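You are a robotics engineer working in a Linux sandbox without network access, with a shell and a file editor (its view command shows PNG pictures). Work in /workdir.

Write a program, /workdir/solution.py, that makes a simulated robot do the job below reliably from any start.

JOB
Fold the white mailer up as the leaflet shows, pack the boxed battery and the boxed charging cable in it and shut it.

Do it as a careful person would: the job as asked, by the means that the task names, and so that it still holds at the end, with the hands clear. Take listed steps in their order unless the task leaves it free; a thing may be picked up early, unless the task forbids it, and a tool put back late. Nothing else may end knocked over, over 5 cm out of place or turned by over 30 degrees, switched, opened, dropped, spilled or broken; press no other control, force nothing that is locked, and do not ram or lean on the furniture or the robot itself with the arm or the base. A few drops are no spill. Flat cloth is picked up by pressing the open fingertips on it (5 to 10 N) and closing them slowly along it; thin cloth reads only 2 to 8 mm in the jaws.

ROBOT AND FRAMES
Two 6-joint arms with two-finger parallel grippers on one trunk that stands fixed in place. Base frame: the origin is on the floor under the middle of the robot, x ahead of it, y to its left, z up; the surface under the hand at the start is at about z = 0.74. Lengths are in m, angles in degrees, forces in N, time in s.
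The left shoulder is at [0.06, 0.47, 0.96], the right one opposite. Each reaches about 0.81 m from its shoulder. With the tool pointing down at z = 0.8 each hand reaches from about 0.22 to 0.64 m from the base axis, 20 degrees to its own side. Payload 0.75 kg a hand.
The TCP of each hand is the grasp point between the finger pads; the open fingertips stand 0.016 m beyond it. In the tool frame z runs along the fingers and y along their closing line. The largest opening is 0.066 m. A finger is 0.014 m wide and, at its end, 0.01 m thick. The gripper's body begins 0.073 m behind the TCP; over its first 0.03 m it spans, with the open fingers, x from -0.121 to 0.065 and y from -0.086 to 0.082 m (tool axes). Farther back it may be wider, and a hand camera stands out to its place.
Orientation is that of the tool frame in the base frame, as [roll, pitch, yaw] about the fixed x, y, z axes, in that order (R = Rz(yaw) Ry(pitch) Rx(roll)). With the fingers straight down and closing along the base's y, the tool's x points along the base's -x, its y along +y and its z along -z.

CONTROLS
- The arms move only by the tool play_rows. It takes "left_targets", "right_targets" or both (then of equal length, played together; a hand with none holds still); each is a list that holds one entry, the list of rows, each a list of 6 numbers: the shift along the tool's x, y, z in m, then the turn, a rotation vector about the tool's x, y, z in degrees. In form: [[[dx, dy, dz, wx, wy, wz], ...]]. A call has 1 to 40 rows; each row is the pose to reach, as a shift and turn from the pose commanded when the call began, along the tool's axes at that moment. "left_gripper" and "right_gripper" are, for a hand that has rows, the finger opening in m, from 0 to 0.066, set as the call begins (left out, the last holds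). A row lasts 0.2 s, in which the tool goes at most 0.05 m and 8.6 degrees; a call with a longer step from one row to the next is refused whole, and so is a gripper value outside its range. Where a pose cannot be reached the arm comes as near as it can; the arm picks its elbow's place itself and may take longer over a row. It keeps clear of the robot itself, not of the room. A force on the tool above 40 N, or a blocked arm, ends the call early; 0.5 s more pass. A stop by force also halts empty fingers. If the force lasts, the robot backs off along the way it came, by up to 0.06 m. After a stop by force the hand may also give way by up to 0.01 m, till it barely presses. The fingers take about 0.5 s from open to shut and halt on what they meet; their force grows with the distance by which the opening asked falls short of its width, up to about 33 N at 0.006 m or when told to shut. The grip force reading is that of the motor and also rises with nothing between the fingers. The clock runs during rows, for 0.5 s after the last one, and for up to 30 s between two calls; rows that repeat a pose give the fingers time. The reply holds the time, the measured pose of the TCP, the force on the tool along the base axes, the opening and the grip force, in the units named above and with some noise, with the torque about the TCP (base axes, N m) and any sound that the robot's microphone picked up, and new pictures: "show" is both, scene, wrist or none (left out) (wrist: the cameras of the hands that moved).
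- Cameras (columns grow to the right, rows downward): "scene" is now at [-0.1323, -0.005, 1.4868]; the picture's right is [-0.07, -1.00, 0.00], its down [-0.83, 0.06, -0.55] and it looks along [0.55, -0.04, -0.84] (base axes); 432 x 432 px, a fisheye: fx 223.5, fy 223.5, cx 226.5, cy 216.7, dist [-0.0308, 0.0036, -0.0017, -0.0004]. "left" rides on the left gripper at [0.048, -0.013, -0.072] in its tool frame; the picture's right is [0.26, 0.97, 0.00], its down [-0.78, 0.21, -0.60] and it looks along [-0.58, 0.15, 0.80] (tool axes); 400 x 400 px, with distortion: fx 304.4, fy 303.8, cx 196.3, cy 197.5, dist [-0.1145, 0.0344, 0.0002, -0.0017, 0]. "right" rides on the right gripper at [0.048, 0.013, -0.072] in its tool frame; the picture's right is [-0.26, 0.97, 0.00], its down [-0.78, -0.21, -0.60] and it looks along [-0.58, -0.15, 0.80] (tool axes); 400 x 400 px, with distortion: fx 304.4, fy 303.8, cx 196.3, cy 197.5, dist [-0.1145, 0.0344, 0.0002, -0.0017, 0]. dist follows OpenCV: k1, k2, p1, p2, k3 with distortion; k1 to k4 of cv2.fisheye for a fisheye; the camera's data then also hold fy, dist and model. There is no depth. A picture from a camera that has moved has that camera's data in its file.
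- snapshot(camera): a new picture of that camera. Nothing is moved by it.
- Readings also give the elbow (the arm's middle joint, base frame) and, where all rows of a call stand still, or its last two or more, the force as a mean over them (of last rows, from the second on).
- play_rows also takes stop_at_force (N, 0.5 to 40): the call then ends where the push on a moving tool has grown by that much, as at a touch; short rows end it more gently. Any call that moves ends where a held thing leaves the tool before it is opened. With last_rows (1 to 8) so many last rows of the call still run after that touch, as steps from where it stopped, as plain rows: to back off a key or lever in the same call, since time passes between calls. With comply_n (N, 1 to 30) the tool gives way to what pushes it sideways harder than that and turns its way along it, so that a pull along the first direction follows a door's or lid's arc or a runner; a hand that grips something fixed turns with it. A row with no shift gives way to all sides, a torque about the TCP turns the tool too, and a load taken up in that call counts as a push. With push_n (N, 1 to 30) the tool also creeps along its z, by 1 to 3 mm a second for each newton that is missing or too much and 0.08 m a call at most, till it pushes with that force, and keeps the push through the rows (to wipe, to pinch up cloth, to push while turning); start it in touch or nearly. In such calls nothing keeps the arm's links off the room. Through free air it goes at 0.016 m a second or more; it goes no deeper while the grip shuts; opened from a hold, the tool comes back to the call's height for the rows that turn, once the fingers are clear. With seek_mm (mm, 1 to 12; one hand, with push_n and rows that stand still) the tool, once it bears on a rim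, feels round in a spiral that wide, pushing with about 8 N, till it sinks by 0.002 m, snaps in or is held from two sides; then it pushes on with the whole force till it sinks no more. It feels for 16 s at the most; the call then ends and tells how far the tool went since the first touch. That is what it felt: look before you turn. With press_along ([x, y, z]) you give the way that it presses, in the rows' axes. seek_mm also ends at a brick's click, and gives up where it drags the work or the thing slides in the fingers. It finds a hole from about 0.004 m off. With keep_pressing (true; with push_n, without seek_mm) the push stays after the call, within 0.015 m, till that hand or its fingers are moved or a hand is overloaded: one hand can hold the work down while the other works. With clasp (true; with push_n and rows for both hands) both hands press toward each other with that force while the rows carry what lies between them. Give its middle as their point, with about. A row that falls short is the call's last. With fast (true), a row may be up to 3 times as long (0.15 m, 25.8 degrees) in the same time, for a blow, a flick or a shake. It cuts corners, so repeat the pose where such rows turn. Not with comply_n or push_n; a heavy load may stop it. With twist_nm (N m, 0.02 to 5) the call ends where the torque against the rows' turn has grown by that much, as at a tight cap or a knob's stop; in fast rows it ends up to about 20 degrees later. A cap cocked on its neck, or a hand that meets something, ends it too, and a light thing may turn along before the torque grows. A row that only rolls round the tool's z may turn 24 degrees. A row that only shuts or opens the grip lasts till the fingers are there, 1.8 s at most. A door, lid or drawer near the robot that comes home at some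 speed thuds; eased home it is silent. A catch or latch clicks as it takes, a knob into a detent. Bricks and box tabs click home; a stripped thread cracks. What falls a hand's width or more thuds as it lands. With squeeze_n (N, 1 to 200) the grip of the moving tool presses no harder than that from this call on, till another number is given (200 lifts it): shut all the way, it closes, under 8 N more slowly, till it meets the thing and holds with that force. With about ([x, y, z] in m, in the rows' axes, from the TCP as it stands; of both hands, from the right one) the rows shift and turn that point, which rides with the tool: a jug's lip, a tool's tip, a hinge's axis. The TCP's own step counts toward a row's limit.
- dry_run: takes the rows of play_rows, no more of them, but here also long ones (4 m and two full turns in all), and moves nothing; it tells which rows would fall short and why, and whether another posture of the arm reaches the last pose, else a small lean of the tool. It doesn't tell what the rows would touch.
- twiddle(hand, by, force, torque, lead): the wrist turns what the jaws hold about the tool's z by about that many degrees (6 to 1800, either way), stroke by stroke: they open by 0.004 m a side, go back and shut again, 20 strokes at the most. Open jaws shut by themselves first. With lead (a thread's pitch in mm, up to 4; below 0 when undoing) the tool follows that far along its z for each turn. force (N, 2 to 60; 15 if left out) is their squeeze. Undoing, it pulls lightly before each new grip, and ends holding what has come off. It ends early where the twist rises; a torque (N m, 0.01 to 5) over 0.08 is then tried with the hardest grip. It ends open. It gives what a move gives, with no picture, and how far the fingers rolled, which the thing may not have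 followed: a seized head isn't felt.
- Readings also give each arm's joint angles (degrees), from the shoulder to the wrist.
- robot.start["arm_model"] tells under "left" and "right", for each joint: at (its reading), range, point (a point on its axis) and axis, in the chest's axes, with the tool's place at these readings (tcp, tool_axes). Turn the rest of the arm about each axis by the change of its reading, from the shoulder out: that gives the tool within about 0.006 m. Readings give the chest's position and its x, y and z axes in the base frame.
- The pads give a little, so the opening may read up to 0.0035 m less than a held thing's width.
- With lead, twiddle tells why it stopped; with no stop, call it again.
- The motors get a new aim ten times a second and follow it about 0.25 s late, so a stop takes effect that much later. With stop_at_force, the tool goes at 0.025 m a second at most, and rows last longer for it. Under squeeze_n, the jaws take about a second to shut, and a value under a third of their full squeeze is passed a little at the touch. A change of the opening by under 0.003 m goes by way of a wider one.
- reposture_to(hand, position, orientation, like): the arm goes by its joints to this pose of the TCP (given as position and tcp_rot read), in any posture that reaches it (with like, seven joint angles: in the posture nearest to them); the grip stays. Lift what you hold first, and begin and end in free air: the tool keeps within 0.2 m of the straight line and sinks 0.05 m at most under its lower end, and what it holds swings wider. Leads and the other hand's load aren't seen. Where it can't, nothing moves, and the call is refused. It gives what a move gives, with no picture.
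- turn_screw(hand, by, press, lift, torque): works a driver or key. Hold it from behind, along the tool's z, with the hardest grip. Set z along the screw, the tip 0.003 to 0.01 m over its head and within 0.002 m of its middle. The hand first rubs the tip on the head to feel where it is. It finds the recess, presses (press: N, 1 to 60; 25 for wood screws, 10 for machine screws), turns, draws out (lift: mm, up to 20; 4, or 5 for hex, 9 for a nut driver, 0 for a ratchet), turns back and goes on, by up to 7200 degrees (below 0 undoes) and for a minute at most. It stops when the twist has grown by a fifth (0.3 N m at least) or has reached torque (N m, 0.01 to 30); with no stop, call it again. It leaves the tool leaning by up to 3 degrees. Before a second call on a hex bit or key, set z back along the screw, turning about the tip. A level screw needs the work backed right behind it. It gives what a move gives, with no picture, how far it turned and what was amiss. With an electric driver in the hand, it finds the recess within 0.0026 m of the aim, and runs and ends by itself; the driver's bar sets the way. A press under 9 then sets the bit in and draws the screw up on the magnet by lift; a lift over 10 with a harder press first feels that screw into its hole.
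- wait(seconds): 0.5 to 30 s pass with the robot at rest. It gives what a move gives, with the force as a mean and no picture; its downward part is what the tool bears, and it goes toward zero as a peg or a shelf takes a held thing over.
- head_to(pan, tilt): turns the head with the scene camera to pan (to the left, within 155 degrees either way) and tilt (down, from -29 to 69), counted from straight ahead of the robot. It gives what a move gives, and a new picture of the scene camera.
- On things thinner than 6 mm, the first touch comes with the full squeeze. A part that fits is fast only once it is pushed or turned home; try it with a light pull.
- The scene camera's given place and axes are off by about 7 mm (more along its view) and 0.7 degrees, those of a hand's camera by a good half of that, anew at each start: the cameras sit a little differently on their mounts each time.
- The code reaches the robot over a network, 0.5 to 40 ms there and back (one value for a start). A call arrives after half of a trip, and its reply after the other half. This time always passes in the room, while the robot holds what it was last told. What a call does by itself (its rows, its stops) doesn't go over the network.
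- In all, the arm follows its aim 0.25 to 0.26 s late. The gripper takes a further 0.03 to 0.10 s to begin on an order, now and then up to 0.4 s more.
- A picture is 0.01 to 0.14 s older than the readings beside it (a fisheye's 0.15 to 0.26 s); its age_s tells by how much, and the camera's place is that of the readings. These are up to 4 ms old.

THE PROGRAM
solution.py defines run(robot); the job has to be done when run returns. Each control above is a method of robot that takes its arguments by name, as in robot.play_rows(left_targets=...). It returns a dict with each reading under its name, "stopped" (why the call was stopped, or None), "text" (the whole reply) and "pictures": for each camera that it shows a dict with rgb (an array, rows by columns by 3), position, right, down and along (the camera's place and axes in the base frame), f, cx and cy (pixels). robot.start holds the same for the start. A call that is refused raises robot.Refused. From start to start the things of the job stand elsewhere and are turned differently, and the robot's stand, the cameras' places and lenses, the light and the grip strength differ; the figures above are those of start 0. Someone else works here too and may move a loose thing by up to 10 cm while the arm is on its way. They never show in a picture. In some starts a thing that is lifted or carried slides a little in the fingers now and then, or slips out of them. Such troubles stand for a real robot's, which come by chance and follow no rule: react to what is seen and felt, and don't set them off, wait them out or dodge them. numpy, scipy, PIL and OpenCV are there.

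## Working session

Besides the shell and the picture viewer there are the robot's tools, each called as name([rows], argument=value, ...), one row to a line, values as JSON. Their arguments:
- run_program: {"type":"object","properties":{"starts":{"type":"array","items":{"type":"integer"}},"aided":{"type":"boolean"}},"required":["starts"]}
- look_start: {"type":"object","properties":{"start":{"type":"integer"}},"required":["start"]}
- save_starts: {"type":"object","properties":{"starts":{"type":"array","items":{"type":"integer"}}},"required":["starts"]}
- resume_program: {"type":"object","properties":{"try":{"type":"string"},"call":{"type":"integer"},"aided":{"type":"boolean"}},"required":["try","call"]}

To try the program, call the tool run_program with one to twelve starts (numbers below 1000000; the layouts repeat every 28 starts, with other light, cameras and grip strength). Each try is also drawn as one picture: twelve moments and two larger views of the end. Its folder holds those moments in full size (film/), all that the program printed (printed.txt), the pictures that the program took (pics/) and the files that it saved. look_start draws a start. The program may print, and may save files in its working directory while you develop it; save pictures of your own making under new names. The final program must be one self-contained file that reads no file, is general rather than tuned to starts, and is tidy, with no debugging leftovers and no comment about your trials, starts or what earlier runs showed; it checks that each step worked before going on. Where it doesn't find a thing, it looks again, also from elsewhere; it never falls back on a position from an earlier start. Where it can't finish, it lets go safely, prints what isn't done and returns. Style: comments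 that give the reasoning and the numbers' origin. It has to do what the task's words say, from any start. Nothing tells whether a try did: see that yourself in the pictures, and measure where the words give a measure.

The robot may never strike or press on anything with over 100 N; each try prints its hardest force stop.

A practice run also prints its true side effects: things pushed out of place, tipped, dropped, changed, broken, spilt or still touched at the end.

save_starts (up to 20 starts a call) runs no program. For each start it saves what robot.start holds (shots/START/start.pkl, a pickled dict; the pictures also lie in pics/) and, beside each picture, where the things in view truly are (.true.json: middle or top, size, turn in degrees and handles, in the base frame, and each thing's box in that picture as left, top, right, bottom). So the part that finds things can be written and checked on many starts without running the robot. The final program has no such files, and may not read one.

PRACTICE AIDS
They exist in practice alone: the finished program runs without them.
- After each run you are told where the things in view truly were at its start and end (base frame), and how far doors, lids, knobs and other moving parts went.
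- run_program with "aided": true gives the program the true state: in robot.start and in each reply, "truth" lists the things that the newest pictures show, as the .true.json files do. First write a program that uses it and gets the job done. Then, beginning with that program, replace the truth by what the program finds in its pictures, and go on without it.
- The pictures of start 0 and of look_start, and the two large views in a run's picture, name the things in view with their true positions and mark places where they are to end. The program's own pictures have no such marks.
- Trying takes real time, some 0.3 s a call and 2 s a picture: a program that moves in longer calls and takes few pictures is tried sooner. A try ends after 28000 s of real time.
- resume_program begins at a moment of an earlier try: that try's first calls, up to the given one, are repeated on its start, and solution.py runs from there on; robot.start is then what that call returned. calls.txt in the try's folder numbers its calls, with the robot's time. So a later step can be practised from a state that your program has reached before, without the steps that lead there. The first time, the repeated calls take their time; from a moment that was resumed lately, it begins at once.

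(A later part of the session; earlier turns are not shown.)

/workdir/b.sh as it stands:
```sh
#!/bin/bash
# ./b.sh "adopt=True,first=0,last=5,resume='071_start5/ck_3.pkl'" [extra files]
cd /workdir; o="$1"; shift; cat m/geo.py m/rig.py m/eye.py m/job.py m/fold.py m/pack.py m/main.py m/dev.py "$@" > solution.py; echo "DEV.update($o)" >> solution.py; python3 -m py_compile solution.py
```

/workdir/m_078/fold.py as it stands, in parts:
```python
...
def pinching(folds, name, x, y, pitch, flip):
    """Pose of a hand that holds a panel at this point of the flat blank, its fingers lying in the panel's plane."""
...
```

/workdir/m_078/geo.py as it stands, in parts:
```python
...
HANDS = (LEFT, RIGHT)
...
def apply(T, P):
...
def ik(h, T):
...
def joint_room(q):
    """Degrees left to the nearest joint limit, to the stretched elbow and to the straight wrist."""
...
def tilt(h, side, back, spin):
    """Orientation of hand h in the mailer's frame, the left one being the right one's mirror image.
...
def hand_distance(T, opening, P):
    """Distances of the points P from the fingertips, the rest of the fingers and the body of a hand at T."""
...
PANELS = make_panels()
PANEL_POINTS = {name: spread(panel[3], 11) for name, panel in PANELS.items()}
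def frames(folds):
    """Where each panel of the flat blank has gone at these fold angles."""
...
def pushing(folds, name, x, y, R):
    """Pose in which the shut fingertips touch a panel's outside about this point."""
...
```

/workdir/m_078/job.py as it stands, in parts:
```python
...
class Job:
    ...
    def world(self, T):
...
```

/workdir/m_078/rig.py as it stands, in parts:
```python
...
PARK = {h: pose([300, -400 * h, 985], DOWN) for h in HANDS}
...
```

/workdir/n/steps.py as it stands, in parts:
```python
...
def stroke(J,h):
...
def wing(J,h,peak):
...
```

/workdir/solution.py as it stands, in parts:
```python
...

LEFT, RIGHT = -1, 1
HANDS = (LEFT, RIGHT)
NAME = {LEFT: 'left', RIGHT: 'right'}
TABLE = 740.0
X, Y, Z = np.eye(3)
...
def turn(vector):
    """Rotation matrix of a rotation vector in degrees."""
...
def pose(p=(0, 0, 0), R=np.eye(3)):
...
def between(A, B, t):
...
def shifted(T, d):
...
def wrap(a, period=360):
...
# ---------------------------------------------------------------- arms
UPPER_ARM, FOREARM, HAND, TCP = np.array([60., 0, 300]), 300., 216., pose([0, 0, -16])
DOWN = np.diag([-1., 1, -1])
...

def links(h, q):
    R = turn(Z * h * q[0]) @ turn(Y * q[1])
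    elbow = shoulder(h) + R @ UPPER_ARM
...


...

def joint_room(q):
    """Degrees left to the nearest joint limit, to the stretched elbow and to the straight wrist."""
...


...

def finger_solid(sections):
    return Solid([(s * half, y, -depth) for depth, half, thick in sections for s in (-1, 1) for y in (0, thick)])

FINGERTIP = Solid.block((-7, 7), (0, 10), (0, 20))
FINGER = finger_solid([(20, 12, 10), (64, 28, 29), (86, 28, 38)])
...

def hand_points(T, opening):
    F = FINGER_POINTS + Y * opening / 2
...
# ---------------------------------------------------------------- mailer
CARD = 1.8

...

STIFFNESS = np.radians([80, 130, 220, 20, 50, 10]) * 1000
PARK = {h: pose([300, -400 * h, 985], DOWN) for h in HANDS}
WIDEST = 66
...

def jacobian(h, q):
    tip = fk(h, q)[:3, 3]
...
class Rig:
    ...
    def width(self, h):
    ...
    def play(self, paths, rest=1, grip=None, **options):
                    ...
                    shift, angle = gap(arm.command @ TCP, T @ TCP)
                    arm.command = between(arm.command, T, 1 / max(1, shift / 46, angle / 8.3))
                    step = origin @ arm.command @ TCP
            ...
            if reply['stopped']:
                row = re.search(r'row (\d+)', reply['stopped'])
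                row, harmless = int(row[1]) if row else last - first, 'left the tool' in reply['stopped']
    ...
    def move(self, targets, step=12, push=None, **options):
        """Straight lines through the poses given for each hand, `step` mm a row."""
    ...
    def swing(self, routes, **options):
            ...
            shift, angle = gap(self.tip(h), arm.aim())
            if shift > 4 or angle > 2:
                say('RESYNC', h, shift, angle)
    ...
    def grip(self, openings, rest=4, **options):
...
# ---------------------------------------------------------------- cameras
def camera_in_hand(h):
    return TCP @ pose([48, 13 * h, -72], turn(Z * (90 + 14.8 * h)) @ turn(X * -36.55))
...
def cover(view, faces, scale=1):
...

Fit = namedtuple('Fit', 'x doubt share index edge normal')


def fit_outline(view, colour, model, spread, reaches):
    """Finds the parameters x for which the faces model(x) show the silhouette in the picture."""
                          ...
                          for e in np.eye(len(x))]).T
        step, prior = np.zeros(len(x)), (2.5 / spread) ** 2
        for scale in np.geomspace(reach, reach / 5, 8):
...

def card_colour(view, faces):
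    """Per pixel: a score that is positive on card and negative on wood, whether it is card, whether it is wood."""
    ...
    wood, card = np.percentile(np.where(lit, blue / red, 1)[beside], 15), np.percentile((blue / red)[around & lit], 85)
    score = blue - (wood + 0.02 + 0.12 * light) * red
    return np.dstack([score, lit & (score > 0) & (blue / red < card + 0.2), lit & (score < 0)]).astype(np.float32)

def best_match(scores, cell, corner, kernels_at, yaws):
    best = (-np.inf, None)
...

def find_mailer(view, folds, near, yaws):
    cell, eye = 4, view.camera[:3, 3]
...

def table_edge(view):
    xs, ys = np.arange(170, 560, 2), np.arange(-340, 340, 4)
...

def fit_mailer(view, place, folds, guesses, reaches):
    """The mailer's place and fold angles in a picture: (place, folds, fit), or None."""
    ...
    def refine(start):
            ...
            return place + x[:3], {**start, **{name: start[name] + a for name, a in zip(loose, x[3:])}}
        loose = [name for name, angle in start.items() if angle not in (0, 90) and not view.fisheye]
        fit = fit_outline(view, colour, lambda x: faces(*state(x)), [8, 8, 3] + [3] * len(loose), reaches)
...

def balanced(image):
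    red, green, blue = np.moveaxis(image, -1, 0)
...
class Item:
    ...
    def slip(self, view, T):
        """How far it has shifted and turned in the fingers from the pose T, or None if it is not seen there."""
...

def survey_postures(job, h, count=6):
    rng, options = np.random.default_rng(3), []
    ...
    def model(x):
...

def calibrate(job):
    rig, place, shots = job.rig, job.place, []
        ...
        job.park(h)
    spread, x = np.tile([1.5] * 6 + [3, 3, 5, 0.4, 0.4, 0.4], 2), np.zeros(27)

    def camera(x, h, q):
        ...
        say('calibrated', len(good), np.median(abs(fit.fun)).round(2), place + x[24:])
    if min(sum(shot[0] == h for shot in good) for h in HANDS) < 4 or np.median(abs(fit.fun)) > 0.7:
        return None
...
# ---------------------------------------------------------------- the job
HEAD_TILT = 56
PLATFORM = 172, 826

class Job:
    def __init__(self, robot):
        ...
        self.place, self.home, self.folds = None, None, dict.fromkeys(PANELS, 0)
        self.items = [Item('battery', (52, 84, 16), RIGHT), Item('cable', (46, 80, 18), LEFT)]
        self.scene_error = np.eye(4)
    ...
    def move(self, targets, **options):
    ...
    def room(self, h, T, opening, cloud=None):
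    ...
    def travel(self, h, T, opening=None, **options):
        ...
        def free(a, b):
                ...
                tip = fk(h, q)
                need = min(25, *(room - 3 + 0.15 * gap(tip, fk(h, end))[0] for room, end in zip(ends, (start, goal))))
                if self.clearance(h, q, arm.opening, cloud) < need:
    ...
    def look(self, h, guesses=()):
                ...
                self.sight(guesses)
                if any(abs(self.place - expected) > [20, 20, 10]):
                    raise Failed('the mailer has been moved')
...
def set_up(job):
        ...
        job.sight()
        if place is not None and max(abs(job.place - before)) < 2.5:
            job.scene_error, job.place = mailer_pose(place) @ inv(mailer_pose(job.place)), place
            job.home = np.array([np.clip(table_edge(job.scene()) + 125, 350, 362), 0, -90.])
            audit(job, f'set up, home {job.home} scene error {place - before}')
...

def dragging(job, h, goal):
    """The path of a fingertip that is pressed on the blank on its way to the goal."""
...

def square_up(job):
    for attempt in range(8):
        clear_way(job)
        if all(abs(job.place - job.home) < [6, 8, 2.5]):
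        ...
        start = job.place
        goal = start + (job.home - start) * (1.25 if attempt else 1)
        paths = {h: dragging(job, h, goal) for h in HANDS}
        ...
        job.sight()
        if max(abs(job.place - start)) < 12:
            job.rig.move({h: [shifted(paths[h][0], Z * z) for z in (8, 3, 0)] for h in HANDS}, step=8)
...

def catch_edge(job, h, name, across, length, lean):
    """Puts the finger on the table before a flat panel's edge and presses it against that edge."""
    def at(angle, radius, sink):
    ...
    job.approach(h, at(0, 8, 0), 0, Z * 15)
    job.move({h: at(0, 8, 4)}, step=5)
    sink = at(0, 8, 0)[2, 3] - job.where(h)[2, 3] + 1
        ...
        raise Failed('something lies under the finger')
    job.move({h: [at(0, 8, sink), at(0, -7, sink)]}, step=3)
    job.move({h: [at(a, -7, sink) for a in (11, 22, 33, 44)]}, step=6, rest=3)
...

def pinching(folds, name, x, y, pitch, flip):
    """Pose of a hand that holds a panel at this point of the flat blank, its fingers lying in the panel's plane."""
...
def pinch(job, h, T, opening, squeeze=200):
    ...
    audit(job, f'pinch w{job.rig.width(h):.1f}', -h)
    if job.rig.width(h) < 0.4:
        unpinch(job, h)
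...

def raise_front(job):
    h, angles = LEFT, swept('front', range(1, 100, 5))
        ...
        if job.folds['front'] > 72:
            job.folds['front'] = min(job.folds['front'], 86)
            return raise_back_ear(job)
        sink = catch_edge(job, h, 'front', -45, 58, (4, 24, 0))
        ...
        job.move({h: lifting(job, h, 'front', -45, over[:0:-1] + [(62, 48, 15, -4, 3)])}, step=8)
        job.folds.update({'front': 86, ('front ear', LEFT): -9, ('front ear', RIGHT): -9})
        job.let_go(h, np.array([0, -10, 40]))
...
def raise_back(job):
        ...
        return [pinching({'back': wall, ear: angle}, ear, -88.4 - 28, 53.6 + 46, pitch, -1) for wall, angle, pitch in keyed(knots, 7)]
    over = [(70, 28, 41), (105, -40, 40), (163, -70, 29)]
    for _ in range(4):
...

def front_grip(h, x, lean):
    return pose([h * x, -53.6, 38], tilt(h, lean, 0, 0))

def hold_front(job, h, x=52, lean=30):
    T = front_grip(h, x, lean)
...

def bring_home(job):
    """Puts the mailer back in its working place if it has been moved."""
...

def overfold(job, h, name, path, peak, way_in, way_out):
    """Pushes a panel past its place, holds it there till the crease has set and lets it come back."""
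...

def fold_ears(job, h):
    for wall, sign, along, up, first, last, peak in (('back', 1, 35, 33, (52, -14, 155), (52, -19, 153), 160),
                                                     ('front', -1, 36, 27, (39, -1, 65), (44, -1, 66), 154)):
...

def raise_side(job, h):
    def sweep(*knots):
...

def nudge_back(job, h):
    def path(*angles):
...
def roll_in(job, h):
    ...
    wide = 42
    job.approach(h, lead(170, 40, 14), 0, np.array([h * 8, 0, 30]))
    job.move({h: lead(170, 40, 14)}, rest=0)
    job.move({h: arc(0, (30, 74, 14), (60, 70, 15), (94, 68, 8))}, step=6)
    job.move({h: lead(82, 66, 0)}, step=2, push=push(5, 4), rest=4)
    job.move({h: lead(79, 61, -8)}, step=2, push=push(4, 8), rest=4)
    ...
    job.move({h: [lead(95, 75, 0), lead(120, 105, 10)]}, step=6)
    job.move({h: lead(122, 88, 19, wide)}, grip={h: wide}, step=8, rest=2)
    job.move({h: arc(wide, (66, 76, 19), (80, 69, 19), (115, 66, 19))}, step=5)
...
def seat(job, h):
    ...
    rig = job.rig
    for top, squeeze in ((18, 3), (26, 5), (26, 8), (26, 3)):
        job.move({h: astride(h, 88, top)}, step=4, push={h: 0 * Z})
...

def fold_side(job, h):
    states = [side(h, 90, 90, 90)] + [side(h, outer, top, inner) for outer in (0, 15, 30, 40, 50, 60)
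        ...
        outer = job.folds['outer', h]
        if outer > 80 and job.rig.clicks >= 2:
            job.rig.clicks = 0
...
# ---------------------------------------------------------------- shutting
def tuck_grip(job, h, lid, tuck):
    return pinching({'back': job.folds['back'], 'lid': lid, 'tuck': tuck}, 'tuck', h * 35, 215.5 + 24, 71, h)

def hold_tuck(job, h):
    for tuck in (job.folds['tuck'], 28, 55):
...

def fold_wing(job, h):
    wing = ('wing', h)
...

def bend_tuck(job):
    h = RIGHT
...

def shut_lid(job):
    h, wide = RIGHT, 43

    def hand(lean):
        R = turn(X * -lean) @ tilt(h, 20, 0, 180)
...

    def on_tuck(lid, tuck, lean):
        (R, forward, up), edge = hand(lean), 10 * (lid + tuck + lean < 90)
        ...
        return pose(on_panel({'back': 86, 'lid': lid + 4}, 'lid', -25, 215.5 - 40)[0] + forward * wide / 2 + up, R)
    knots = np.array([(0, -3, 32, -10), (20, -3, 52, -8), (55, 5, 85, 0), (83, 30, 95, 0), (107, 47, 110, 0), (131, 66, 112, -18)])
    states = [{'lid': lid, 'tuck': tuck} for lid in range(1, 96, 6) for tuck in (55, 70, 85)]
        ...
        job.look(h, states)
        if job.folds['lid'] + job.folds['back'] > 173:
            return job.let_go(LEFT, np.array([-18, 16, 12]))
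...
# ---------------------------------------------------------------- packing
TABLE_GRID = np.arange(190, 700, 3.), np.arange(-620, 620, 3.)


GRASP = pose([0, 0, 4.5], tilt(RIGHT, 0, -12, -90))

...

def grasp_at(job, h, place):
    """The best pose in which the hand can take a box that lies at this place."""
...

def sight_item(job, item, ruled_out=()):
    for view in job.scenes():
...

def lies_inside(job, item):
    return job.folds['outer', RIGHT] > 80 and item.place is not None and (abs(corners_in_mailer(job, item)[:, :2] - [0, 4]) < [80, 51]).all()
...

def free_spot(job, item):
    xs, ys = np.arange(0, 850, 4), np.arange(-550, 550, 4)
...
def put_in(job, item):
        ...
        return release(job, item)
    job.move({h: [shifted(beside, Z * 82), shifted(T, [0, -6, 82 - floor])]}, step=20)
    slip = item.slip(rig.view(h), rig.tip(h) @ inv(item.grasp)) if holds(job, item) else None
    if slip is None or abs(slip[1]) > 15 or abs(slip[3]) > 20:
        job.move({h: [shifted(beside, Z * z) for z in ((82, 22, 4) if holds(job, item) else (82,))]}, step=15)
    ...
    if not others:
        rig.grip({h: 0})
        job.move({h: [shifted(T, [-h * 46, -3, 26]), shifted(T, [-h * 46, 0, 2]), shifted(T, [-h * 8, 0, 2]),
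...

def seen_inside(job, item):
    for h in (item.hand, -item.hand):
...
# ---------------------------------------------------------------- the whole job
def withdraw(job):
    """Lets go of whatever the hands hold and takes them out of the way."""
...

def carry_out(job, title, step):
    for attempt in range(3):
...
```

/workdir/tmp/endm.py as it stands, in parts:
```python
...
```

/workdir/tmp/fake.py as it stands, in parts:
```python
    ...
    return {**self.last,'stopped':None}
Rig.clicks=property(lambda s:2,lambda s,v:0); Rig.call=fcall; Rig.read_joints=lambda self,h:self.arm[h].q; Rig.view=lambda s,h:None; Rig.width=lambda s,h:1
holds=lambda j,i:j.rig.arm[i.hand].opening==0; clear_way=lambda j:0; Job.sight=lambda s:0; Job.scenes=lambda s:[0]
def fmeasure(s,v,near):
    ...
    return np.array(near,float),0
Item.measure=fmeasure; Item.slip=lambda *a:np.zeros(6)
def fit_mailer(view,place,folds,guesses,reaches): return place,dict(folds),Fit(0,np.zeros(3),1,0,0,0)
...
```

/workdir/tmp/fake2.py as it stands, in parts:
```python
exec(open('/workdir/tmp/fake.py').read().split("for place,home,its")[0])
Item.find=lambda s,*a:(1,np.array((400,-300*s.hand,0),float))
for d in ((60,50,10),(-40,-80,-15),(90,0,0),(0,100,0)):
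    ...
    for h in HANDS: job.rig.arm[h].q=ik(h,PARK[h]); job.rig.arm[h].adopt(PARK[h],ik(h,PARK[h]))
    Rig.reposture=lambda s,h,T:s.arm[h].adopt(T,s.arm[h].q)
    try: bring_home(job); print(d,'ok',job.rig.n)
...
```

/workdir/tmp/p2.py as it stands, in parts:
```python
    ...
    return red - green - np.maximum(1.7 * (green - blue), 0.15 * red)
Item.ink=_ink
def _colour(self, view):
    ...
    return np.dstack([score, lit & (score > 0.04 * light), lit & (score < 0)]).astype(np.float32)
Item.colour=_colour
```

View /workdir/tmp/a.png

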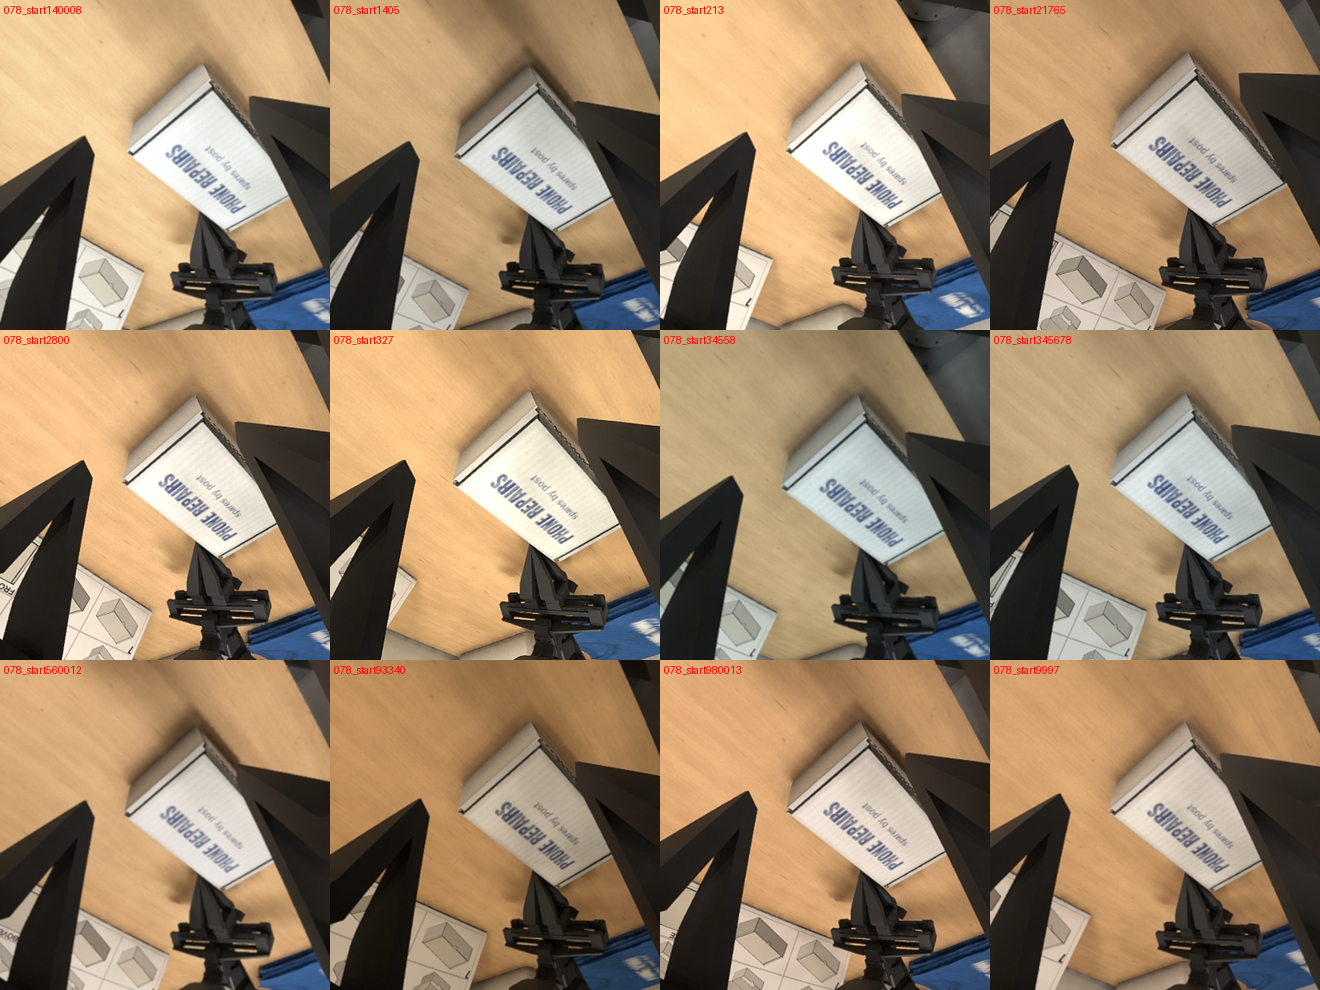

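```bash
cd /workdir; cat > tmp/doc.py <<'E'
import ast,textwrap,re
class F:
    def __init__(s,name): s.p=f'/workdir/m/{name}.py'; s.t=open(f'/workdir/m_078/{name}.py').read()
    def doc(s,name,text):
        tree=ast.parse(s.t); scope=tree
        for part in name.split('.'): scope=next(n for n in scope.body if getattr(n,'name',0)==part)
        L=s.t.split('\n'); b=scope.body[0]; pad=' '*b.col_offset
        new=textwrap.wrap('"""'+' '.join(text.split())+'"""',124,initial_indent=pad,subsequent_indent=pad)
        if ast.get_docstring(scope): L[b.lineno-1:b.end_lineno]=new
        else: L[scope.lineno:scope.lineno]=new+(['']*isinstance(scope,ast.ClassDef))
        s.t='\n'.join(L)
    def com(s,anchor,text,nth=0):
        L=s.t.split('\n'); hits=[i for i,l in enumerate(L) if anchor in l and not l.strip().startswith('#')]; assert hits,anchor
        i=hits[nth]; pad=re.match(' *',L[i])[0]+'# '
        L[i:i]=textwrap.wrap(' '.join(text.split()),124,initial_indent=pad,subsequent_indent=pad); s.t='\n'.join(L)
    def rep(s,a,b): assert a in s.t,a; s.t=s.t.replace(a,b)
    def save(s): open(s.p,'w').write(s.t)

f=F('geo')
f.t='''"""Folds the white mailer, packs the boxed battery and the boxed cable in it and shuts it.

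Lengths are in mm, angles in degrees, forces in N. The pose of a hand is that of the middle between its fingertips.
The mailer's frame lies on the table under the middle of its floor: x to the right, y toward the lid, z up. Its place is
(x, y, yaw) in the base frame. A fold angle is 0 in the flat blank and 90 in the finished box.

Three things shape the program:
- The fingertips lie several mm from where they are read, so both arms are first calibrated on the flat blank. From then on
  a model of the mailer is fitted to a hand camera's picture before and after each fold.
- A crease gives way elastically for about 12 degrees and keeps 0.585 of the angle at which it is held for 6 s. So a panel
  that has to stand at a right angle is bent to 150 degrees and held there.
- A crease needs 2 N at the wall's edge, but the mailer weighs only 0.45 N. So one hand holds it while the other folds.

The hands' leans were chosen in the model below for the most room to the card, the other hand and the joint limits.
"""
'''+f.t
f.com("LEFT, RIGHT = -1, 1","A hand's number is also the sign of x on its side of the mailer.")
f.com("TABLE = 740.0","The height of the work surface, as the robot's description gives it.")
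f.doc('twist','The pose of six numbers: a shift and a rotation vector.')
f.doc('gap','Distance and angle between two poses.')
f.com("UPPER_ARM, FOREARM","The links' lengths are those of robot.start['arm_model']. The hand is counted from the wrist to the fingertips, which stand 16 mm beyond the robot's TCP.")
f.doc('fk',"The pose of hand h at the joint angles q.")
f.rep('''def links(h, q):
    R = turn(Z * h * q[0]) @ turn(Y * q[1])''','''def links(h, q):
    R = turn(Z * h * q[0]) @ turn(Y * q[1])''')
f.doc('links',"Elbow, wrist and the pose of the hand at the joint angles q.")
f.doc('ik',"The joint angles for a pose, with the elbow up and the wrist not flipped. The last three axes meet in the wrist, so the first three joints place it and the others turn the hand.")
f.doc('joint_room',"Degrees left to the nearest of the joints' ranges (less a margin), to the stretched elbow and to the straight wrist. The robot gives up its commanded pose at a row that it can't reach, so no such row may be sent.")
f.doc('Solid.distance',"Distances of points from the solid; they come out somewhat short near its edges, which is the safe side.")
f.doc('finger_solid',"sections: depth behind the tip, half width and thickness there.")
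f.com("FINGERTIP = Solid","The fingertip (14 by 10 mm) and the front of the body (89 mm behind the tips, x from -121 to 65, y within 86) are as the robot's description gives them; the taper and the body's division are measured in pictures. The body is the finger rail, the camera housing, the small camera and the wrist.")
f.doc('hand_points',"Points on the fingers and on the body of a hand at T.")
f.com("CARD = 1.8","The card's thickness and all outlines are measured on the flat blank, in the mailer's frame. Floor: 181.4 by 107.2. Walls: 58 high. Each side flap is an outer wall, a 4.8 mm top and an inner wall with two tabs that lock into the floor. The ears of the front and back walls get trapped between the two.")
f.doc('frames',"Where each panel of the flat blank has gone at these fold angles, in the mailer's frame.")
f.save()

f=F('rig')
f.com("STIFFNESS =","The joints are springs. Their stiffness (N m per radian, turned into N mm per degree) is the motors' torque over the difference between commanded and read angle.")
f.com("PARK = {","Parked hands are out of each other's way and leave the head's camera a free view of the work.")
f.doc('droop',"How far each joint sags under the arm's weight and how far its friction holds it back, in degrees. The sag follows the levers of upper arm, forearm and hand; the friction grows with the load. The factors are a least-squares fit to the difference between commanded and read angles.")
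f.doc('jacobian',"The fingertips' way in mm per radian of each joint.")
f.doc('Arm',"""What is asked of one arm. q: the joint readings aimed at; force: what the fingertips are to press with; command: the pose that the robot is told for that; lag: the side (-1 to 1) on which each joint's friction holds; zero, mount: the errors of the joint readings and of the camera's seat.""")
f.doc('Arm.adopt',"Takes over a pose that the robot was sent to by other means than rows.")
f.doc('Arm.aim',"The true pose that the hand is meant to have.")
f.doc('Arm.command_for',"The pose to command so that the soft joints come to rest at q and press with this force. The force readings carry up to 15 N of friction, so a light push is better set through the springs than by them.")
f.doc('Rig',"Both arms, moved in true poses in the base frame.")
f.doc('Rig.call',"Calls the robot, keeps its readings and counts the clicks that its microphone hears.")
f.doc('Rig.tip',"The hand's true pose, by the calibrated readings.")
f.doc('Rig.reposture',"Rows are relative to the robot's commanded pose; this sets that pose to a known one.")
f.doc('Rig.resync',"Aims the arm at where it is, without any push.")
f.doc('Rig.play',"paths: for each hand a list of (joints, force), one entry per row. The last is repeated `rest` times.")
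f.com("arm.command = between(arm.command","A row may go 50 mm and 8.6 degrees at most.")
f.com("row = re.search(","A stop resets the commanded poses, so they are set again: after a collision four rows back along the way. 'The held thing left the tool' also comes when card slides out from between the fingers on purpose; then the rows go on, and it is the grip's width that tells whether a box was lost.")
f.doc('Rig.move',"Straight lines through the poses given for each hand, `step` mm a row. push: for each hand the force to press with from now on.")
f.doc('Rig.swing',"Through the joint positions given for each hand, evenly in the joints and slower at each end.")
f.com("if shift > 4 or angle > 2:","Sag and friction are known to about 3 mm; a greater miss means that the robot cut a row short.")
f.doc('Rig.press',"Builds up or takes away a push where the hand is.")
f.doc('Rig.steady',"Makes a hand hold the mailer still and lightly down. The allowance for friction is taken out, because under it the joints would creep on along their last way.")
f.save()

f=F('eye')
f.doc('camera_in_hand',"The hand camera's place and axes, as the robot's description gives them.")
f.doc('looking',"Pose of the hand that puts its camera at eye, with the point `at` in the picture's upper part, above the fingers.")
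f.doc('View.project',"The pixels of points in the base frame, by OpenCV's lens models.")
f.doc('View.from_above',"The level plane at height z as it would look from straight above.")
f.doc('rim_of',"Points at even steps along an outline.")
f.doc('cover',"The mask of the pixels that the faces cover.")
f.doc('trace',"How far along each normal the thing's colour ends, to a fraction of a pixel; nan where it does not. An edge counts only with the thing's colour on its inside and the ground's on its outside, so fingers that hide it do no harm.")
f.com("Fit = namedtuple","x: the parameters; doubt: their standard errors; share: the part of the visible silhouette that lies within 1.5 pixels of an edge; index, edge, normal: those points, their edges and the silhouette's normals in the picture.")
f.doc('fit_outline',"Finds the parameters x for which the faces model(x) show the silhouette in the picture. spread: how far each parameter may be off; reaches: how many pixels to search for edges in each round. Returns a Fit or None.")
f.com("step, prior = np.zeros","Reweighted least squares: far edges count less and less. 2.5 pixels is taken as an edge's error, which is generous, since neighbouring points err alike.")
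f.doc('card_colour',"Per pixel: a score that is positive on card and negative on wood, whether it is card, whether it is wood. White card is told by its ratio of blue to red, taken relative to the wood around it, as the cameras' casts differ.")
f.com("score = blue - (wood","Card in the shade takes on the wood's colour, so the threshold comes nearer to the wood's where it is dark. Dark pixels (the hands) and very blue ones (cloth, print) are neither card nor wood.")
f.doc('best_match',"Slides and turns stencils over maps of the table. Returns the best score and its place.")
f.doc('stencil',"The outlines, turned by yaw and filled, on a grid with their origin in its middle.")
f.doc('find_mailer',"Score and rough place of the best match for the mailer: card within its outline, wood around it. Standing panels are drawn as the camera sees them against the table when the mailer is near the given point.")
f.doc('table_edge',"The x at which the table's wood begins.")
f.doc('fit_mailer',"The mailer's place and fold angles in a picture: (place, folds, fit), or None. The expected folds compete with that one of the guesses which covers most card and least wood, so a fold that has failed is noticed.")
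f.com("loose = [name for name","Flat and locked panels have no freedom, and the head's camera is too coarse for the angles of the others.")
f.doc('balanced',"Takes the camera's colour cast out by bringing the table's wood to its mean colour (red 1.24, blue 0.7 of green).")
f.doc('Item',"""One of the two small boxes. hand: the one that takes it; place: where it lies, if known; level: the height that it lies on; taken: the hand's pose when it last took it; grasp: the hand's pose in the box's frame.""")
f.doc('Item.ink',"Positive on the box's own colour: green for the battery, and for the cable an orange that is redder than the wood.")
f.doc('Item.colour',"Like card_colour, for this box.")
f.doc('Item.find',"Score and rough place of the best match: the box's colour in its outline, a label in its middle and neither its colour nor blue around it. That rules out the green and orange parts on the blue phone board.")
f.doc('Item.slip',"How far it has shifted and turned in the fingers from the pose T, or None if it is not seen there. The jaws leave it free mainly along its length and about their closing line.")
f.doc('survey_postures',"Postures in which the hand's camera sees the flat blank, with room to everything and as different in each joint as can be, since only then the joints' errors can be told apart.")
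f.doc('calibrate',"""Finds the errors of the joint readings and of the cameras' seats together with the blank's place, by fitting the blank's known outline in six pictures from each hand. Returns that place, or None if the pictures disagree.""")
f.com("spread, x = np.tile(","Expected errors: 1.5 degrees a joint add up to the 2 to 6 degrees that the robot's description gives for the hand; it gives about 4 mm and 0.4 degrees for the camera.")
f.com("if min(sum(shot[0] == h","The edges are good to 0.3 pixels; twice that is left over only if the blank was moved or mistaken.")
f.save()

f=F('job')
f.com("HEAD_TILT = 56","At this tilt the head's camera sees the whole table.")
f.com("PLATFORM = 172","The front and the top of the platform that the arms stand on, measured with dry runs. The robot refuses poses within 20 mm of it. The leaflet stands beyond x = 630 and leans away.")
f.doc('Job',"What is known of the mailer and the boxes, and moves in the mailer's frame. home: the mailer's working place.")
f.com("self.items = [Item(","Width, length and height as measured on the boxes; the width is what the jaws close on.")
f.doc('Job.where',"The hand's true pose in the mailer's frame.")
f.doc('Job.cloud',"Points all over the mailer, in the base frame.")
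f.doc('Job.travel',"Through free air to a pose in the base frame: by the shortest way over poses backed off from both ends and above the parking place. Legs are checked only when a shortest way uses them.")
f.com("need = min(25,","25 mm of room, but less near the ends, which lie close to the work.")
f.doc('Job.approach',"To the point from which the pose T is to be entered.")
f.doc('Job.hold',"Presses the fingertips on the flat card. Open, they also keep it from turning.")
f.doc('Job.sight',"Finds the mailer anywhere on the table with the head's camera, to a few mm.")
f.doc('Job.look',"Measures the mailer's place and its folds with hand h's camera, to 1 or 2 mm, and returns the picture. It tries two viewpoints, and both again after a search with the head.")
f.com("if any(abs(self.place - expected)","Twice the head camera's error: the step then has to begin anew, from the working place.")
f.save()

f=F('fold')
f.doc('set_up',"Finds the flat mailer, calibrates the arms and the head's camera on it and chooses its working place.")
f.com("if place is not None and max(abs(job.place - before))","The calibration holds only if the blank lay still throughout.")
f.com("job.home = np.array([np.clip(table_edge","Both hands reach all folds with the floor's middle at x = 330 to 375, and folding draws it some 12 mm toward the robot. The finger that lifts the front wall (its edge is at 112) needs 13 mm of table before it.")
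f.doc('dragging',"The path of a fingertip that is pressed on the blank on its way to the goal, at the spot with the most room.")
f.doc('square_up',"Slides the flat blank to its working place under two fingertips.")
f.com("goal = start + (job.home - start)","The fingertips grip the card hardly better than the table does, so a remainder is overshot.")
f.com("if max(abs(job.place - start)) < 12","The fingers come down only if the blank still lies where it did before they set out.")
f.doc('lifting',"Poses along an arc about a panel's hinge, `across` mm along that hinge, with a finger's outer edge leading. knots: angle, radius, the hand's three tilt angles.")
f.doc('catch_edge',"""The fingertips are too blunt to get under flat card, but one that is pressed against its edge lifts it by friction. Puts the finger on the table before the edge of a panel of this length and leaves it pressing on that edge. Returns how far under the model's table the finger has to be aimed.""")
f.com("job.move({h: at(0, 8, 4)}, step=5)","The edge is only 1.8 mm high, so the table is felt for: aimed 4 mm into it, the finger stops on it.")
f.com("job.move({h: [at(0, 8, sink), at(0, -7, sink)]}","Aimed 7 mm past the edge, the soft arm presses with about 5 N. A first short lift leaves the crease a little open, so that the edge meets the finger well above its very tip the second time.")
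f.doc('pinching',"Pose of a hand that holds a panel at this point of the flat blank, its fingers lying in the panel's plane. pitch: 0 from the panel's side, 90 from its far end; flip: which finger is on the inside.")
f.com("if job.rig.width(h) < 0.4:","Empty jaws read up to 0.2 mm, jaws with card 0.6 mm or more.")
f.doc('swept',"Guesses for Job.look: one panel at each of these angles.")
f.doc('raise_front',"The right hand holds the floor down while a left finger lifts the front wall and bends it over to 150 degrees.")
f.com("job.folds['front'] = min(","The hinge's stop at 150 degrees allows no more than this at rest.")
f.com("job.folds.update({'front': 86, ('front ear', LEFT): -9","The ears have met the flat side flaps on the way and stay bent back a little.")
f.doc('raise_back_ear',"The back wall has no free edge, as the lid hangs on it. So its ear is bent up to 62 degrees, to serve as a handle.")
f.doc('raise_back',"The right hand holds the side flap down while the left one takes the back wall by its ear and bends it over.")
f.com("over = [(70, 28, 41)","Wall angle, ear angle and pitch of the fingers. The ear is turned outward as the wall comes over, which keeps the hand off the card. It is aimed 13 degrees past the hinge's stop, since ear and grip give way.")
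f.doc('front_grip',"Pose of a hand that holds the upright front wall 20 mm deep.")
f.doc('hold_front',"Takes the front wall where it leans and sets it upright. Held so, it is the stop that the side wall closes on.")
f.doc('bring_home',"Puts the mailer back in its working place if it has crept or been moved out of the hands' reach. Once the wings are folded, the hands have more room toward the robot.")
f.doc('overfold',"Pushes a panel past its place, holds it there till the crease has set and lets it come back. path gives the pushing hand's pose at each angle.")
f.doc('fold_ears',"Folds both ears of one side in. They have to rest at 80 degrees or more, or they block the side wall. The back one comes first, since the front one would lie in its way.")
f.com("for wall, sign, along, up, first, last, peak","Where on the ear to push, the hand's tilt at the start and at the end, and the angle to aim at.")
f.doc('side',"The fold angles of one side flap.")
f.doc('polar',"A point on an arc about the side wall's hinge.")
f.doc('raise_side',"Lifts the side flap by its end, gets the finger under it and sweeps it past upright. It comes back to about 50 degrees.")
f.doc('nudge_back',"Sets the back wall upright by a push on the lid's wing. If it leans out, its ears stand too high for the side wall to roll over them.")
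f.doc('astride',"Pose of a hand over the side wall with its outer finger's inside at x. The locked wall's middle is at x = 88.")
f.doc('roll_in',"Rolls the inner wall over the ears. Left to itself the flap would bend at the wrong one of the top's two creases.")
f.com("job.approach(h, lead(170, 40, 14)","The shut fingers stand the flap up against the held front wall.")
f.com("job.move({h: lead(82, 66, 0)}","A stroke inward and down, within 10 mm of the upper crease, bends that crease, and holding it for 4 s sets it.")
f.com("job.move({h: lead(122, 88, 19, wide)}","The open hand brings the wall up again, its inner finger leading the inner wall's end over the ears, and comes down astride of both walls.")
f.com("for top, squeeze in ((18, 3)","The full grip lays the inner wall flat; under a light one the fingers slide and only draw it down. Further rounds take it higher up, for a longer stroke.")
f.doc('fold_side',"Ears in, side wall up, inner wall rolled over and locked. A look before each part tells which one is due.")
f.com("if outer > 80 and job.rig.clicks >= 2","An unlocked wall may stand upright too, so both tabs must have been heard as well.")
f.doc('tuck_grip',"Pose of a hand that holds the tuck flap from its end, 29 mm deep.")
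f.doc('hold_tuck',"Takes the tuck flap where it was seen or else, as it shows poorly against the leaflet, where a bent one rests.")
f.doc('fold_wing',"One hand holds the open lid by its tuck flap while the other bends the wing so far that it stays inside the walls.")
f.doc('bend_tuck',"Creases the tuck flap to rest at 58 degrees. That makes it yield before the lid does when the lid is shut, yet leaves it the spring with which it holds on to the front wall.")
f.doc('shut_lid',"""The tuck flap clears the front wall only if it is bent by 100 degrees or more when the lid passes 65. So the open jaws go astride of the crease between the two, the front finger bending the flap while the hand draws the lid down. Then the rear finger presses the lid home, and the front one rests on the rim.""")
f.com("def hand(lean):","The hand's orientation, its closing line toward the front and the way from a fingertip's lower edge to its middle.")
f.com("def on_tuck(lid, tuck, lean):","Both work at x = -25: beside the front wall's notch and nearly opposite the left hand. The back wall rests at 86.")
f.com("knots = np.array([(0, -3, 32","Progress, lid angle, tuck angle and the hand's lean toward the lid.")
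f.com("if job.folds['lid'] + job.folds['back'] > 173","The lid stays down only with the tuck flap inside; otherwise it springs back by 30 degrees.")
f.save()

f=F('pack')
f.rep("3.)\n\n\nGRASP","3.)\nGRASP")
f.com("TABLE_GRID =","The part of the table that the hands can reach.")
f.com("GRASP = pose(","The hand in a box's frame: across its width, the fingertips 4.5 mm over its underside, leaning by 12 degrees so that the body stays clear of the open lid.")
f.doc('grasp_at',"The best pose in which the hand can take a box that lies at this place. A skew of 10 degrees still fits the jaws.")
f.doc('sight_item',"Finds a box with the head's camera and gives it to the hand on its side.")
f.doc('lies_inside',"Whether the box lies on the floor that the wings (x within 80) and the tuck flap (y from -47) leave free.")
f.doc('hover',"Measures a sighted box from above with the hand's camera, until two views agree within 5 mm and degrees. Returns the pose in which to take it, or None.")
f.doc('holds',"Whether the shut jaws read the box's width; the pads give by up to 3.5 mm.")
f.doc('take',"Grips a box, lifts it and tells whether it is held. It is carried low, so that it would not fall far if it slipped.")
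f.doc('pick',"Finds a box and takes it, unless it turns out to lie in the mailer. Look-alikes are ruled out by the closer view, and a box that lies too near the platform or a wall is first moved into the open.")
f.doc('free_spot',"The nearest place on the box's own side with 75 mm of bare wood around it, outside the work area.")
f.doc('clear_way',"Sets aside any box that lies within 14 mm of the work area, so that the blank doesn't shove it along.")
f.doc('put_in',"""Lays the held box crosswise in the mailer. The hand has room only within 27 mm of the middle, so the first box is then pushed to its end. The second goes beside it or, if that leaves no room, on top: both together are 34 mm high.""")
f.com("job.move({h: [shifted(beside, Z * 82)","82 mm clears the 58 mm wall.")
f.com("if slip is None or abs(slip[1]) > 15","A box that hangs askew is set down beside the mailer to be taken anew; a small slip is made up for.")
f.com("rig.grip({h: 0})","The shut fingers go down beside the box and push it till it is 46 mm from the middle.")
f.doc('seen_inside',"Looks for the box in the mailer; once it has been carried, with the other hand's camera too.")
f.doc('pack',"Takes the box and puts it in until it is seen inside. One that was lost on the way is looked for again.")
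f.save()

f=F('main')
f.doc('withdraw',"Lets go of whatever the hands hold, a box where it was taken, and takes them out of the way.")
f.doc('carry_out',"Up to three attempts at a step. Each step begins with a look, so it goes on from whatever state the last one left.")
f.save()
E
python3 tmp/doc.py && cat > fin.py <<'E'
# builds the clean solution.py from m/ (dev hooks stripped)
import re,ast
t=''.join(open(f'/workdir/m/{n}.py').read() for n in 'geo rig eye job fold pack main'.split())
t='\n'.join(l for l in t.split('\n') if not re.match(r'\s*(say|audit|audit_item|audit_held|note_call|note_trouble|check_hands)\(|\s*found = audit_look\(',l))
ast.parse(t); assert not re.search(r'\b(say|audit\w*|note_\w+|check_hands|DEV|truth|open)\(',t)
open('/workdir/solution.py','w').write(t); print(len(t.split('\n')),'lines, longest',max(map(len,t.split('\n'))))
E
python3 - <<'E'
import ast
def code(d):
    t=ast.parse(''.join(open(f'/workdir/{d}/{n}.py').read() for n in 'geo rig eye job fold pack main'.split()))
    for n in ast.walk(t):
        if isinstance(n,(ast.Module,ast.ClassDef,ast.FunctionDef)) and ast.get_docstring(n): n.body=n.body[1:]
    return ast.dump(t)
print('same code:',code('m')==code('m_078'))
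E
python3 fin.py; python3 -m pyflakes solution.py; awk 'length>132{print FILENAME": "FNR": "length}' m/{geo,rig,eye,job,fold,pack,main}.py
```

```text
same code: True
1827 lines, longest 141
m/rig.py: 108: 135
m/eye.py: 138: 136
m/eye.py: 243: 136
m/eye.py: 310: 133
m/job.py: 49: 136
m/job.py: 136: 135
m/fold.py: 146: 137
m/fold.py: 180: 134
m/fold.py: 265: 136
m/fold.py: 286: 135
m/pack.py: 41: 141
python3.13: No module named pyflakes
```

```bash
cd /workdir; export OMP_NUM_THREADS=1; python3 - <<'E'
import ast,collections
t=ast.parse(open('solution.py').read())
used=collections.Counter([n.id for n in ast.walk(t) if isinstance(n,ast.Name) and isinstance(n.ctx,ast.Load)]+[n.attr for n in ast.walk(t) if isinstance(n,ast.Attribute) and isinstance(n.ctx,ast.Load)])
print('unused defs',[n.name for n in ast.walk(t) if isinstance(n,(ast.FunctionDef,ast.ClassDef)) and not used[n.name]])
print('once',[n.name for n in t.body if isinstance(n,(ast.FunctionDef,ast.ClassDef)) and used[n.name]==1])
for f in ast.walk(t):
    if isinstance(f,ast.FunctionDef):
        st={n.id for n in ast.walk(f) if isinstance(n,ast.Name) and isinstance(n.ctx,ast.Store)}|{a.arg for a in f.args.args}; ld={n.id for n in ast.walk(f) if isinstance(n,ast.Name) and isinstance(n.ctx,ast.Load)}
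        if st-ld-{'_','self'}: print(f.name,st-ld-{'_','self'})
print({n.id for s in t.body if isinstance(s,ast.Assign) for n in ast.walk(s) if isinstance(n,ast.Name) and isinstance(n.ctx,ast.Store) and not used[n.id]})
E
for s in 15 35; do sed -n '/^== 10/,$p' runs/076_start$s/out.txt | grep -v "^sight" | sed -E 's/ +/ /g; s/\[ /[/g; s/\. /  /g; s/ +/ /g; s/\.\]/]/g; s/share //; s/ n [0-9]+ doubt [0-9.]+//' | cut -c1-125 | head -17; done
```

```text
unused defs ['run', '__init__', '__init__', '__init__', '__init__', '__init__', '__init__']
once ['wrap', 'links', 'finger_solid', 'make_panels', 'jacobian', 'Arm', 'Rig', 'looking', 'silhouette', 'find_mailer', 'table_edge', 'survey_postures', 'blank_edges', 'calibrate', 'Job', 'set_up', 'dragging', 'raise_front', 'raise_back_ear', 'raise_back', 'bring_home', 'fold_ears', 'raise_side', 'nudge_back', 'roll_in', 'bend_tuck', 'shut_lid', 'grasp_room', 'hover', 'push_out', 'draw_off', 'take', 'free_spot', 'put_in', 'seen_inside', 'withdraw', 'carry_out']
droop {'h'}
lifting {'job'}
fold_side {'attempt'}
set()
== 10 bend the tuck flap call 441 t 904.9 real 1675
L 444 0.88 moved [1.7 0.2 -0.9] err [-1.5 -0.2 1 ] front=89/84
T 450 pinch w1.1 off [1.1 0.2 -0.9] [-0 -3 0] Lw=93
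T 456 tuck peak w1.3 off [5.5 0.1 -0.9] [-1 -1 -1] tilt 6 lid=1 tuck=97
== 11 shut the lid call 460 t 934.3 real 1724
L 464 0.96 moved [11 -2.2 -0.7] err [-1.6 -0.1 1 ] front=89/83 lid=1/0 tuck=55/54
T 470 lid 66 off [10.1 -0.7 -3 ] [-1 -1 3] lid=70 tuck=91
T 475 pressed off [10.4 -3.6 -2.9] [-0 -0 -1] lid=92 tuck=15
L 481 0.92 moved [10.6 -3.8 -2.9] err [-0.4 0.2 1 ] front=89/83 lid=58/57 tuck=36/55
T 486 lid 66 off [16.3 -2.2 -4.2] [-1 -0 2] lid=82 tuck=46
T 491 pressed off [15.3 -4.1 -4.1] [-0 0 -1] lid=92 tuck=10
L 497 0.91 moved [15.7 -4.9 -3.4] err [-0.1 0.7 0.8] front=89/82 lid=59/57 tuck=31/55
T 502 lid 66 off [9.7 -1.3 -1.5] [-0 -1 2] lid=84 tuck=40
T 507 pressed off [8.5 -3.5 -1.8] [-0 -0 -0] lid=92 tuck=16
L 513 0.92 moved [9.3 -3.8 -1.5] err [0.1 0.9 1.1] front=89/82 lid=59/57 tuck=31/55
T 518 lid 66 off [8.4 -1.1 -2.2] [-1 -0 3] lid=84 tuck=39
T 523 pressed off [7.7 -4 -2.6] [2 1 0] lid=91 tuck=21
== 10 bend the tuck flap call 463 t 950.9 real 1671
L 466 0.84 moved [-0.5 -0.2 -0.7] err [0.4 0.4 0.7] 
T 472 pinch w0.9 off [-0.5 -0.4 -0.7] [-2 -2 0] lid=2 tuck=-0 Lw=94
T 478 tuck peak w1.0 off [37.2 -4.4 -4.8] [4 -2 -19] tilt 44 lid=62 tuck=72
== 11 shut the lid call 482 t 980.5 real 1722
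L 486 0.74 moved [39.7 -1.9 -0.5] err [-0.5 0.4 0.8] back=86/106 lid=28/0 tuck=33/55
T 492 lid 66 off [11.1 -1.5 0.4] [0 -0 1] lid=85 tuck=38
T 497 pressed off [10.9 -5.5 0.1] [-1 -1 1] lid=92 tuck=13
L 503 0.48 moved [12 -4.9 0.6] err [6.8 0.7 -0.3] back=87/97 lid=58/90 tuck=28/81
L 506 0.49 moved [12 -4.9 0.6] err [-2.5 0.3 1 ] back=87/105 lid=58/31 tuck=28/70
TROUBLE 507 Failed('the mailer has been moved') ['shut_lid:1330', 'look:924']
T 508 trouble off [-22 0.8 0.2] lid=58 tuck=28
L 516 0.54 moved [-22 0.8 0.2] err [20.4 0.9 0.8] back=87/108 lid=58/92 tuck=28/56
L 519 0.32 moved [-22 0.8 0.2] err [3.9 -0.5 -3.1] back=87/105 lid=58/37 tuck=28/55
L 523 0.52 moved [-22 -0.8 -1.5] err [21.2 0.8 0.8] back=87/108 lid=58/92 tuck=28/56
L 526 0.52 moved [-22 -0.8 -1.5] err [18.1 0.4 1 ] back=87/107 lid=58/38 tuck=28/85
TROUBLE 526 Failed('the mailer does not look as it should') ['shut_lid:1330', 'look:932']
```

```bash
cd /workdir; export OMP_NUM_THREADS=1; ./b.sh ""; cat > tmp/s8.py <<'E'
exec(open('/workdir/tmp/fake.py').read().split("for place,home,its")[0])
B=pushing({'back':87},'back',-47,53.6+45,tilt(LEFT,56,24,180))
for flip in (1,-1):
  for pitch in (0,15,30,45,60):
    out=[]
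    for place in ((335,0,-87),(360,0,-90)):
        job=Job(R); job.place=np.array(place,float); job.folds.update({'front':89,'back':86,**side(1,90,90,90),**side(-1,90,90,90),**{(n+' ear',h):90 for n in('front','back') for h in HANDS},('wing',1):94,('wing',-1):94})
        for h,T in ((1,PARK[1]),(-1,job.world(B))): job.rig.arm[h].q=ik(h,T)
        for lid,tuck in ((58,33),(58,58),(30,40),(-14,45)):
            f={**job.folds,'lid':lid,'tuck':tuck}; F=frames(f); P=np.concatenate([apply(F[n],PANEL_POINTS[n]) for n in PANELS if n!='tuck'])
            T=pinching(f,'tuck',58,215.5+30,pitch,flip); q=ik(1,job.world(T)); q2=ik(1,job.world(shifted(T,-T[:3,2]*45)))
            out.append('%4d/%3d/%3d'%(min(joint_room(q),joint_room(q2)),job.room(1,job.world(T),40),np.min(hand_distance(T,40 if lid>50 else 0,P))))
    print(flip,'%2d'%pitch,*out)
f={**job.folds,'lid':-14,'tuck':45}; F=frames(f); print(np.min(hand_distance(B,0,np.concatenate([apply(F[n],PANEL_POINTS[n]) for n in ('lid','tuck',('wing',-1))])),1))
E
python3 tmp/s8.py; sed -n '481,483p' runs/076_start15/calls.txt | cut -c1-120;  sed -n '236,240p' runs/076_start39/calls.txt | cut -c1-100
```

```text
1  0   28/  7/ 10   25/-30/ -1   34/ 65/ 11    0/ 22/ 10   28/ 12/ 10   25/ -4/ -1   34/ 65/ 11    0/ 29/ 10
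1 15   15/  6/ 16   16/-30/  3   25/ 75/ 16    5/ 74/ 15   13/  8/ 16   14/-30/  3   24/ 75/ 16    5/ 80/ 15
1 30  -12/-102/ 20   -8/-64/  6    1/ 33/ 18   17/ 99/ 18  -13/-118/ 20  -10/-82/  6    0/ 14/ 18   18/ 99/ 18
1 45    9/-26/ 20    5/-30/  7    0/ 28/ 19   10/ 80/ 19   11/-25/ 20    5/-30/  7    3/ 50/ 19    9/ 80/ 19
1 60   28/-30/ 20    9/-30/  9   28/ 69/ 20   11/ 75/ 20   30/-24/ 20    9/-30/  9   31/ 86/ 20   12/ 75/ 20
-1  0   28/ 25/ 10   25/  9/ -1   34/ 65/ 11   30/ 56/ 10   28/ 25/ 10   25/  9/ -1   34/ 65/ 11   29/ 56/ 10
-1 15   15/ 21/ 16   16/ -1/  3   25/ 75/ 16   39/ 82/ 15   13/ 27/ 16   14/ -1/  3   24/ 75/ 16   38/ 82/ 15
-1 30  -12/-102/ 20   -8/-64/  6    1/ 33/ 18   25/ 99/ 18  -13/-118/ 20  -10/-82/  6    0/ 14/ 18   24/ 99/ 18
-1 45    9/-26/ 20    5/-30/  7    0/ 28/ 19   10/ 80/ 19   11/-25/ 20    5/-30/  7    3/ 50/ 19    9/ 80/ 19
-1 60   28/-30/ 20    9/-30/  9   28/ 69/ 20   11/ 75/ 20   30/-24/ 20    9/-30/  9   31/ 86/ 20   12/ 75/ 20
[ 3.4 -2.3  6.3]
481 976.0 s snapshot
482 977.1 s play_rows
483 979.1 s play_rows
236 514.1 s play_rows
237 518.4 s play_rows
238 519.6 s play_rows
239 519.6 s snapshot
240 519.7 s snapshot
```

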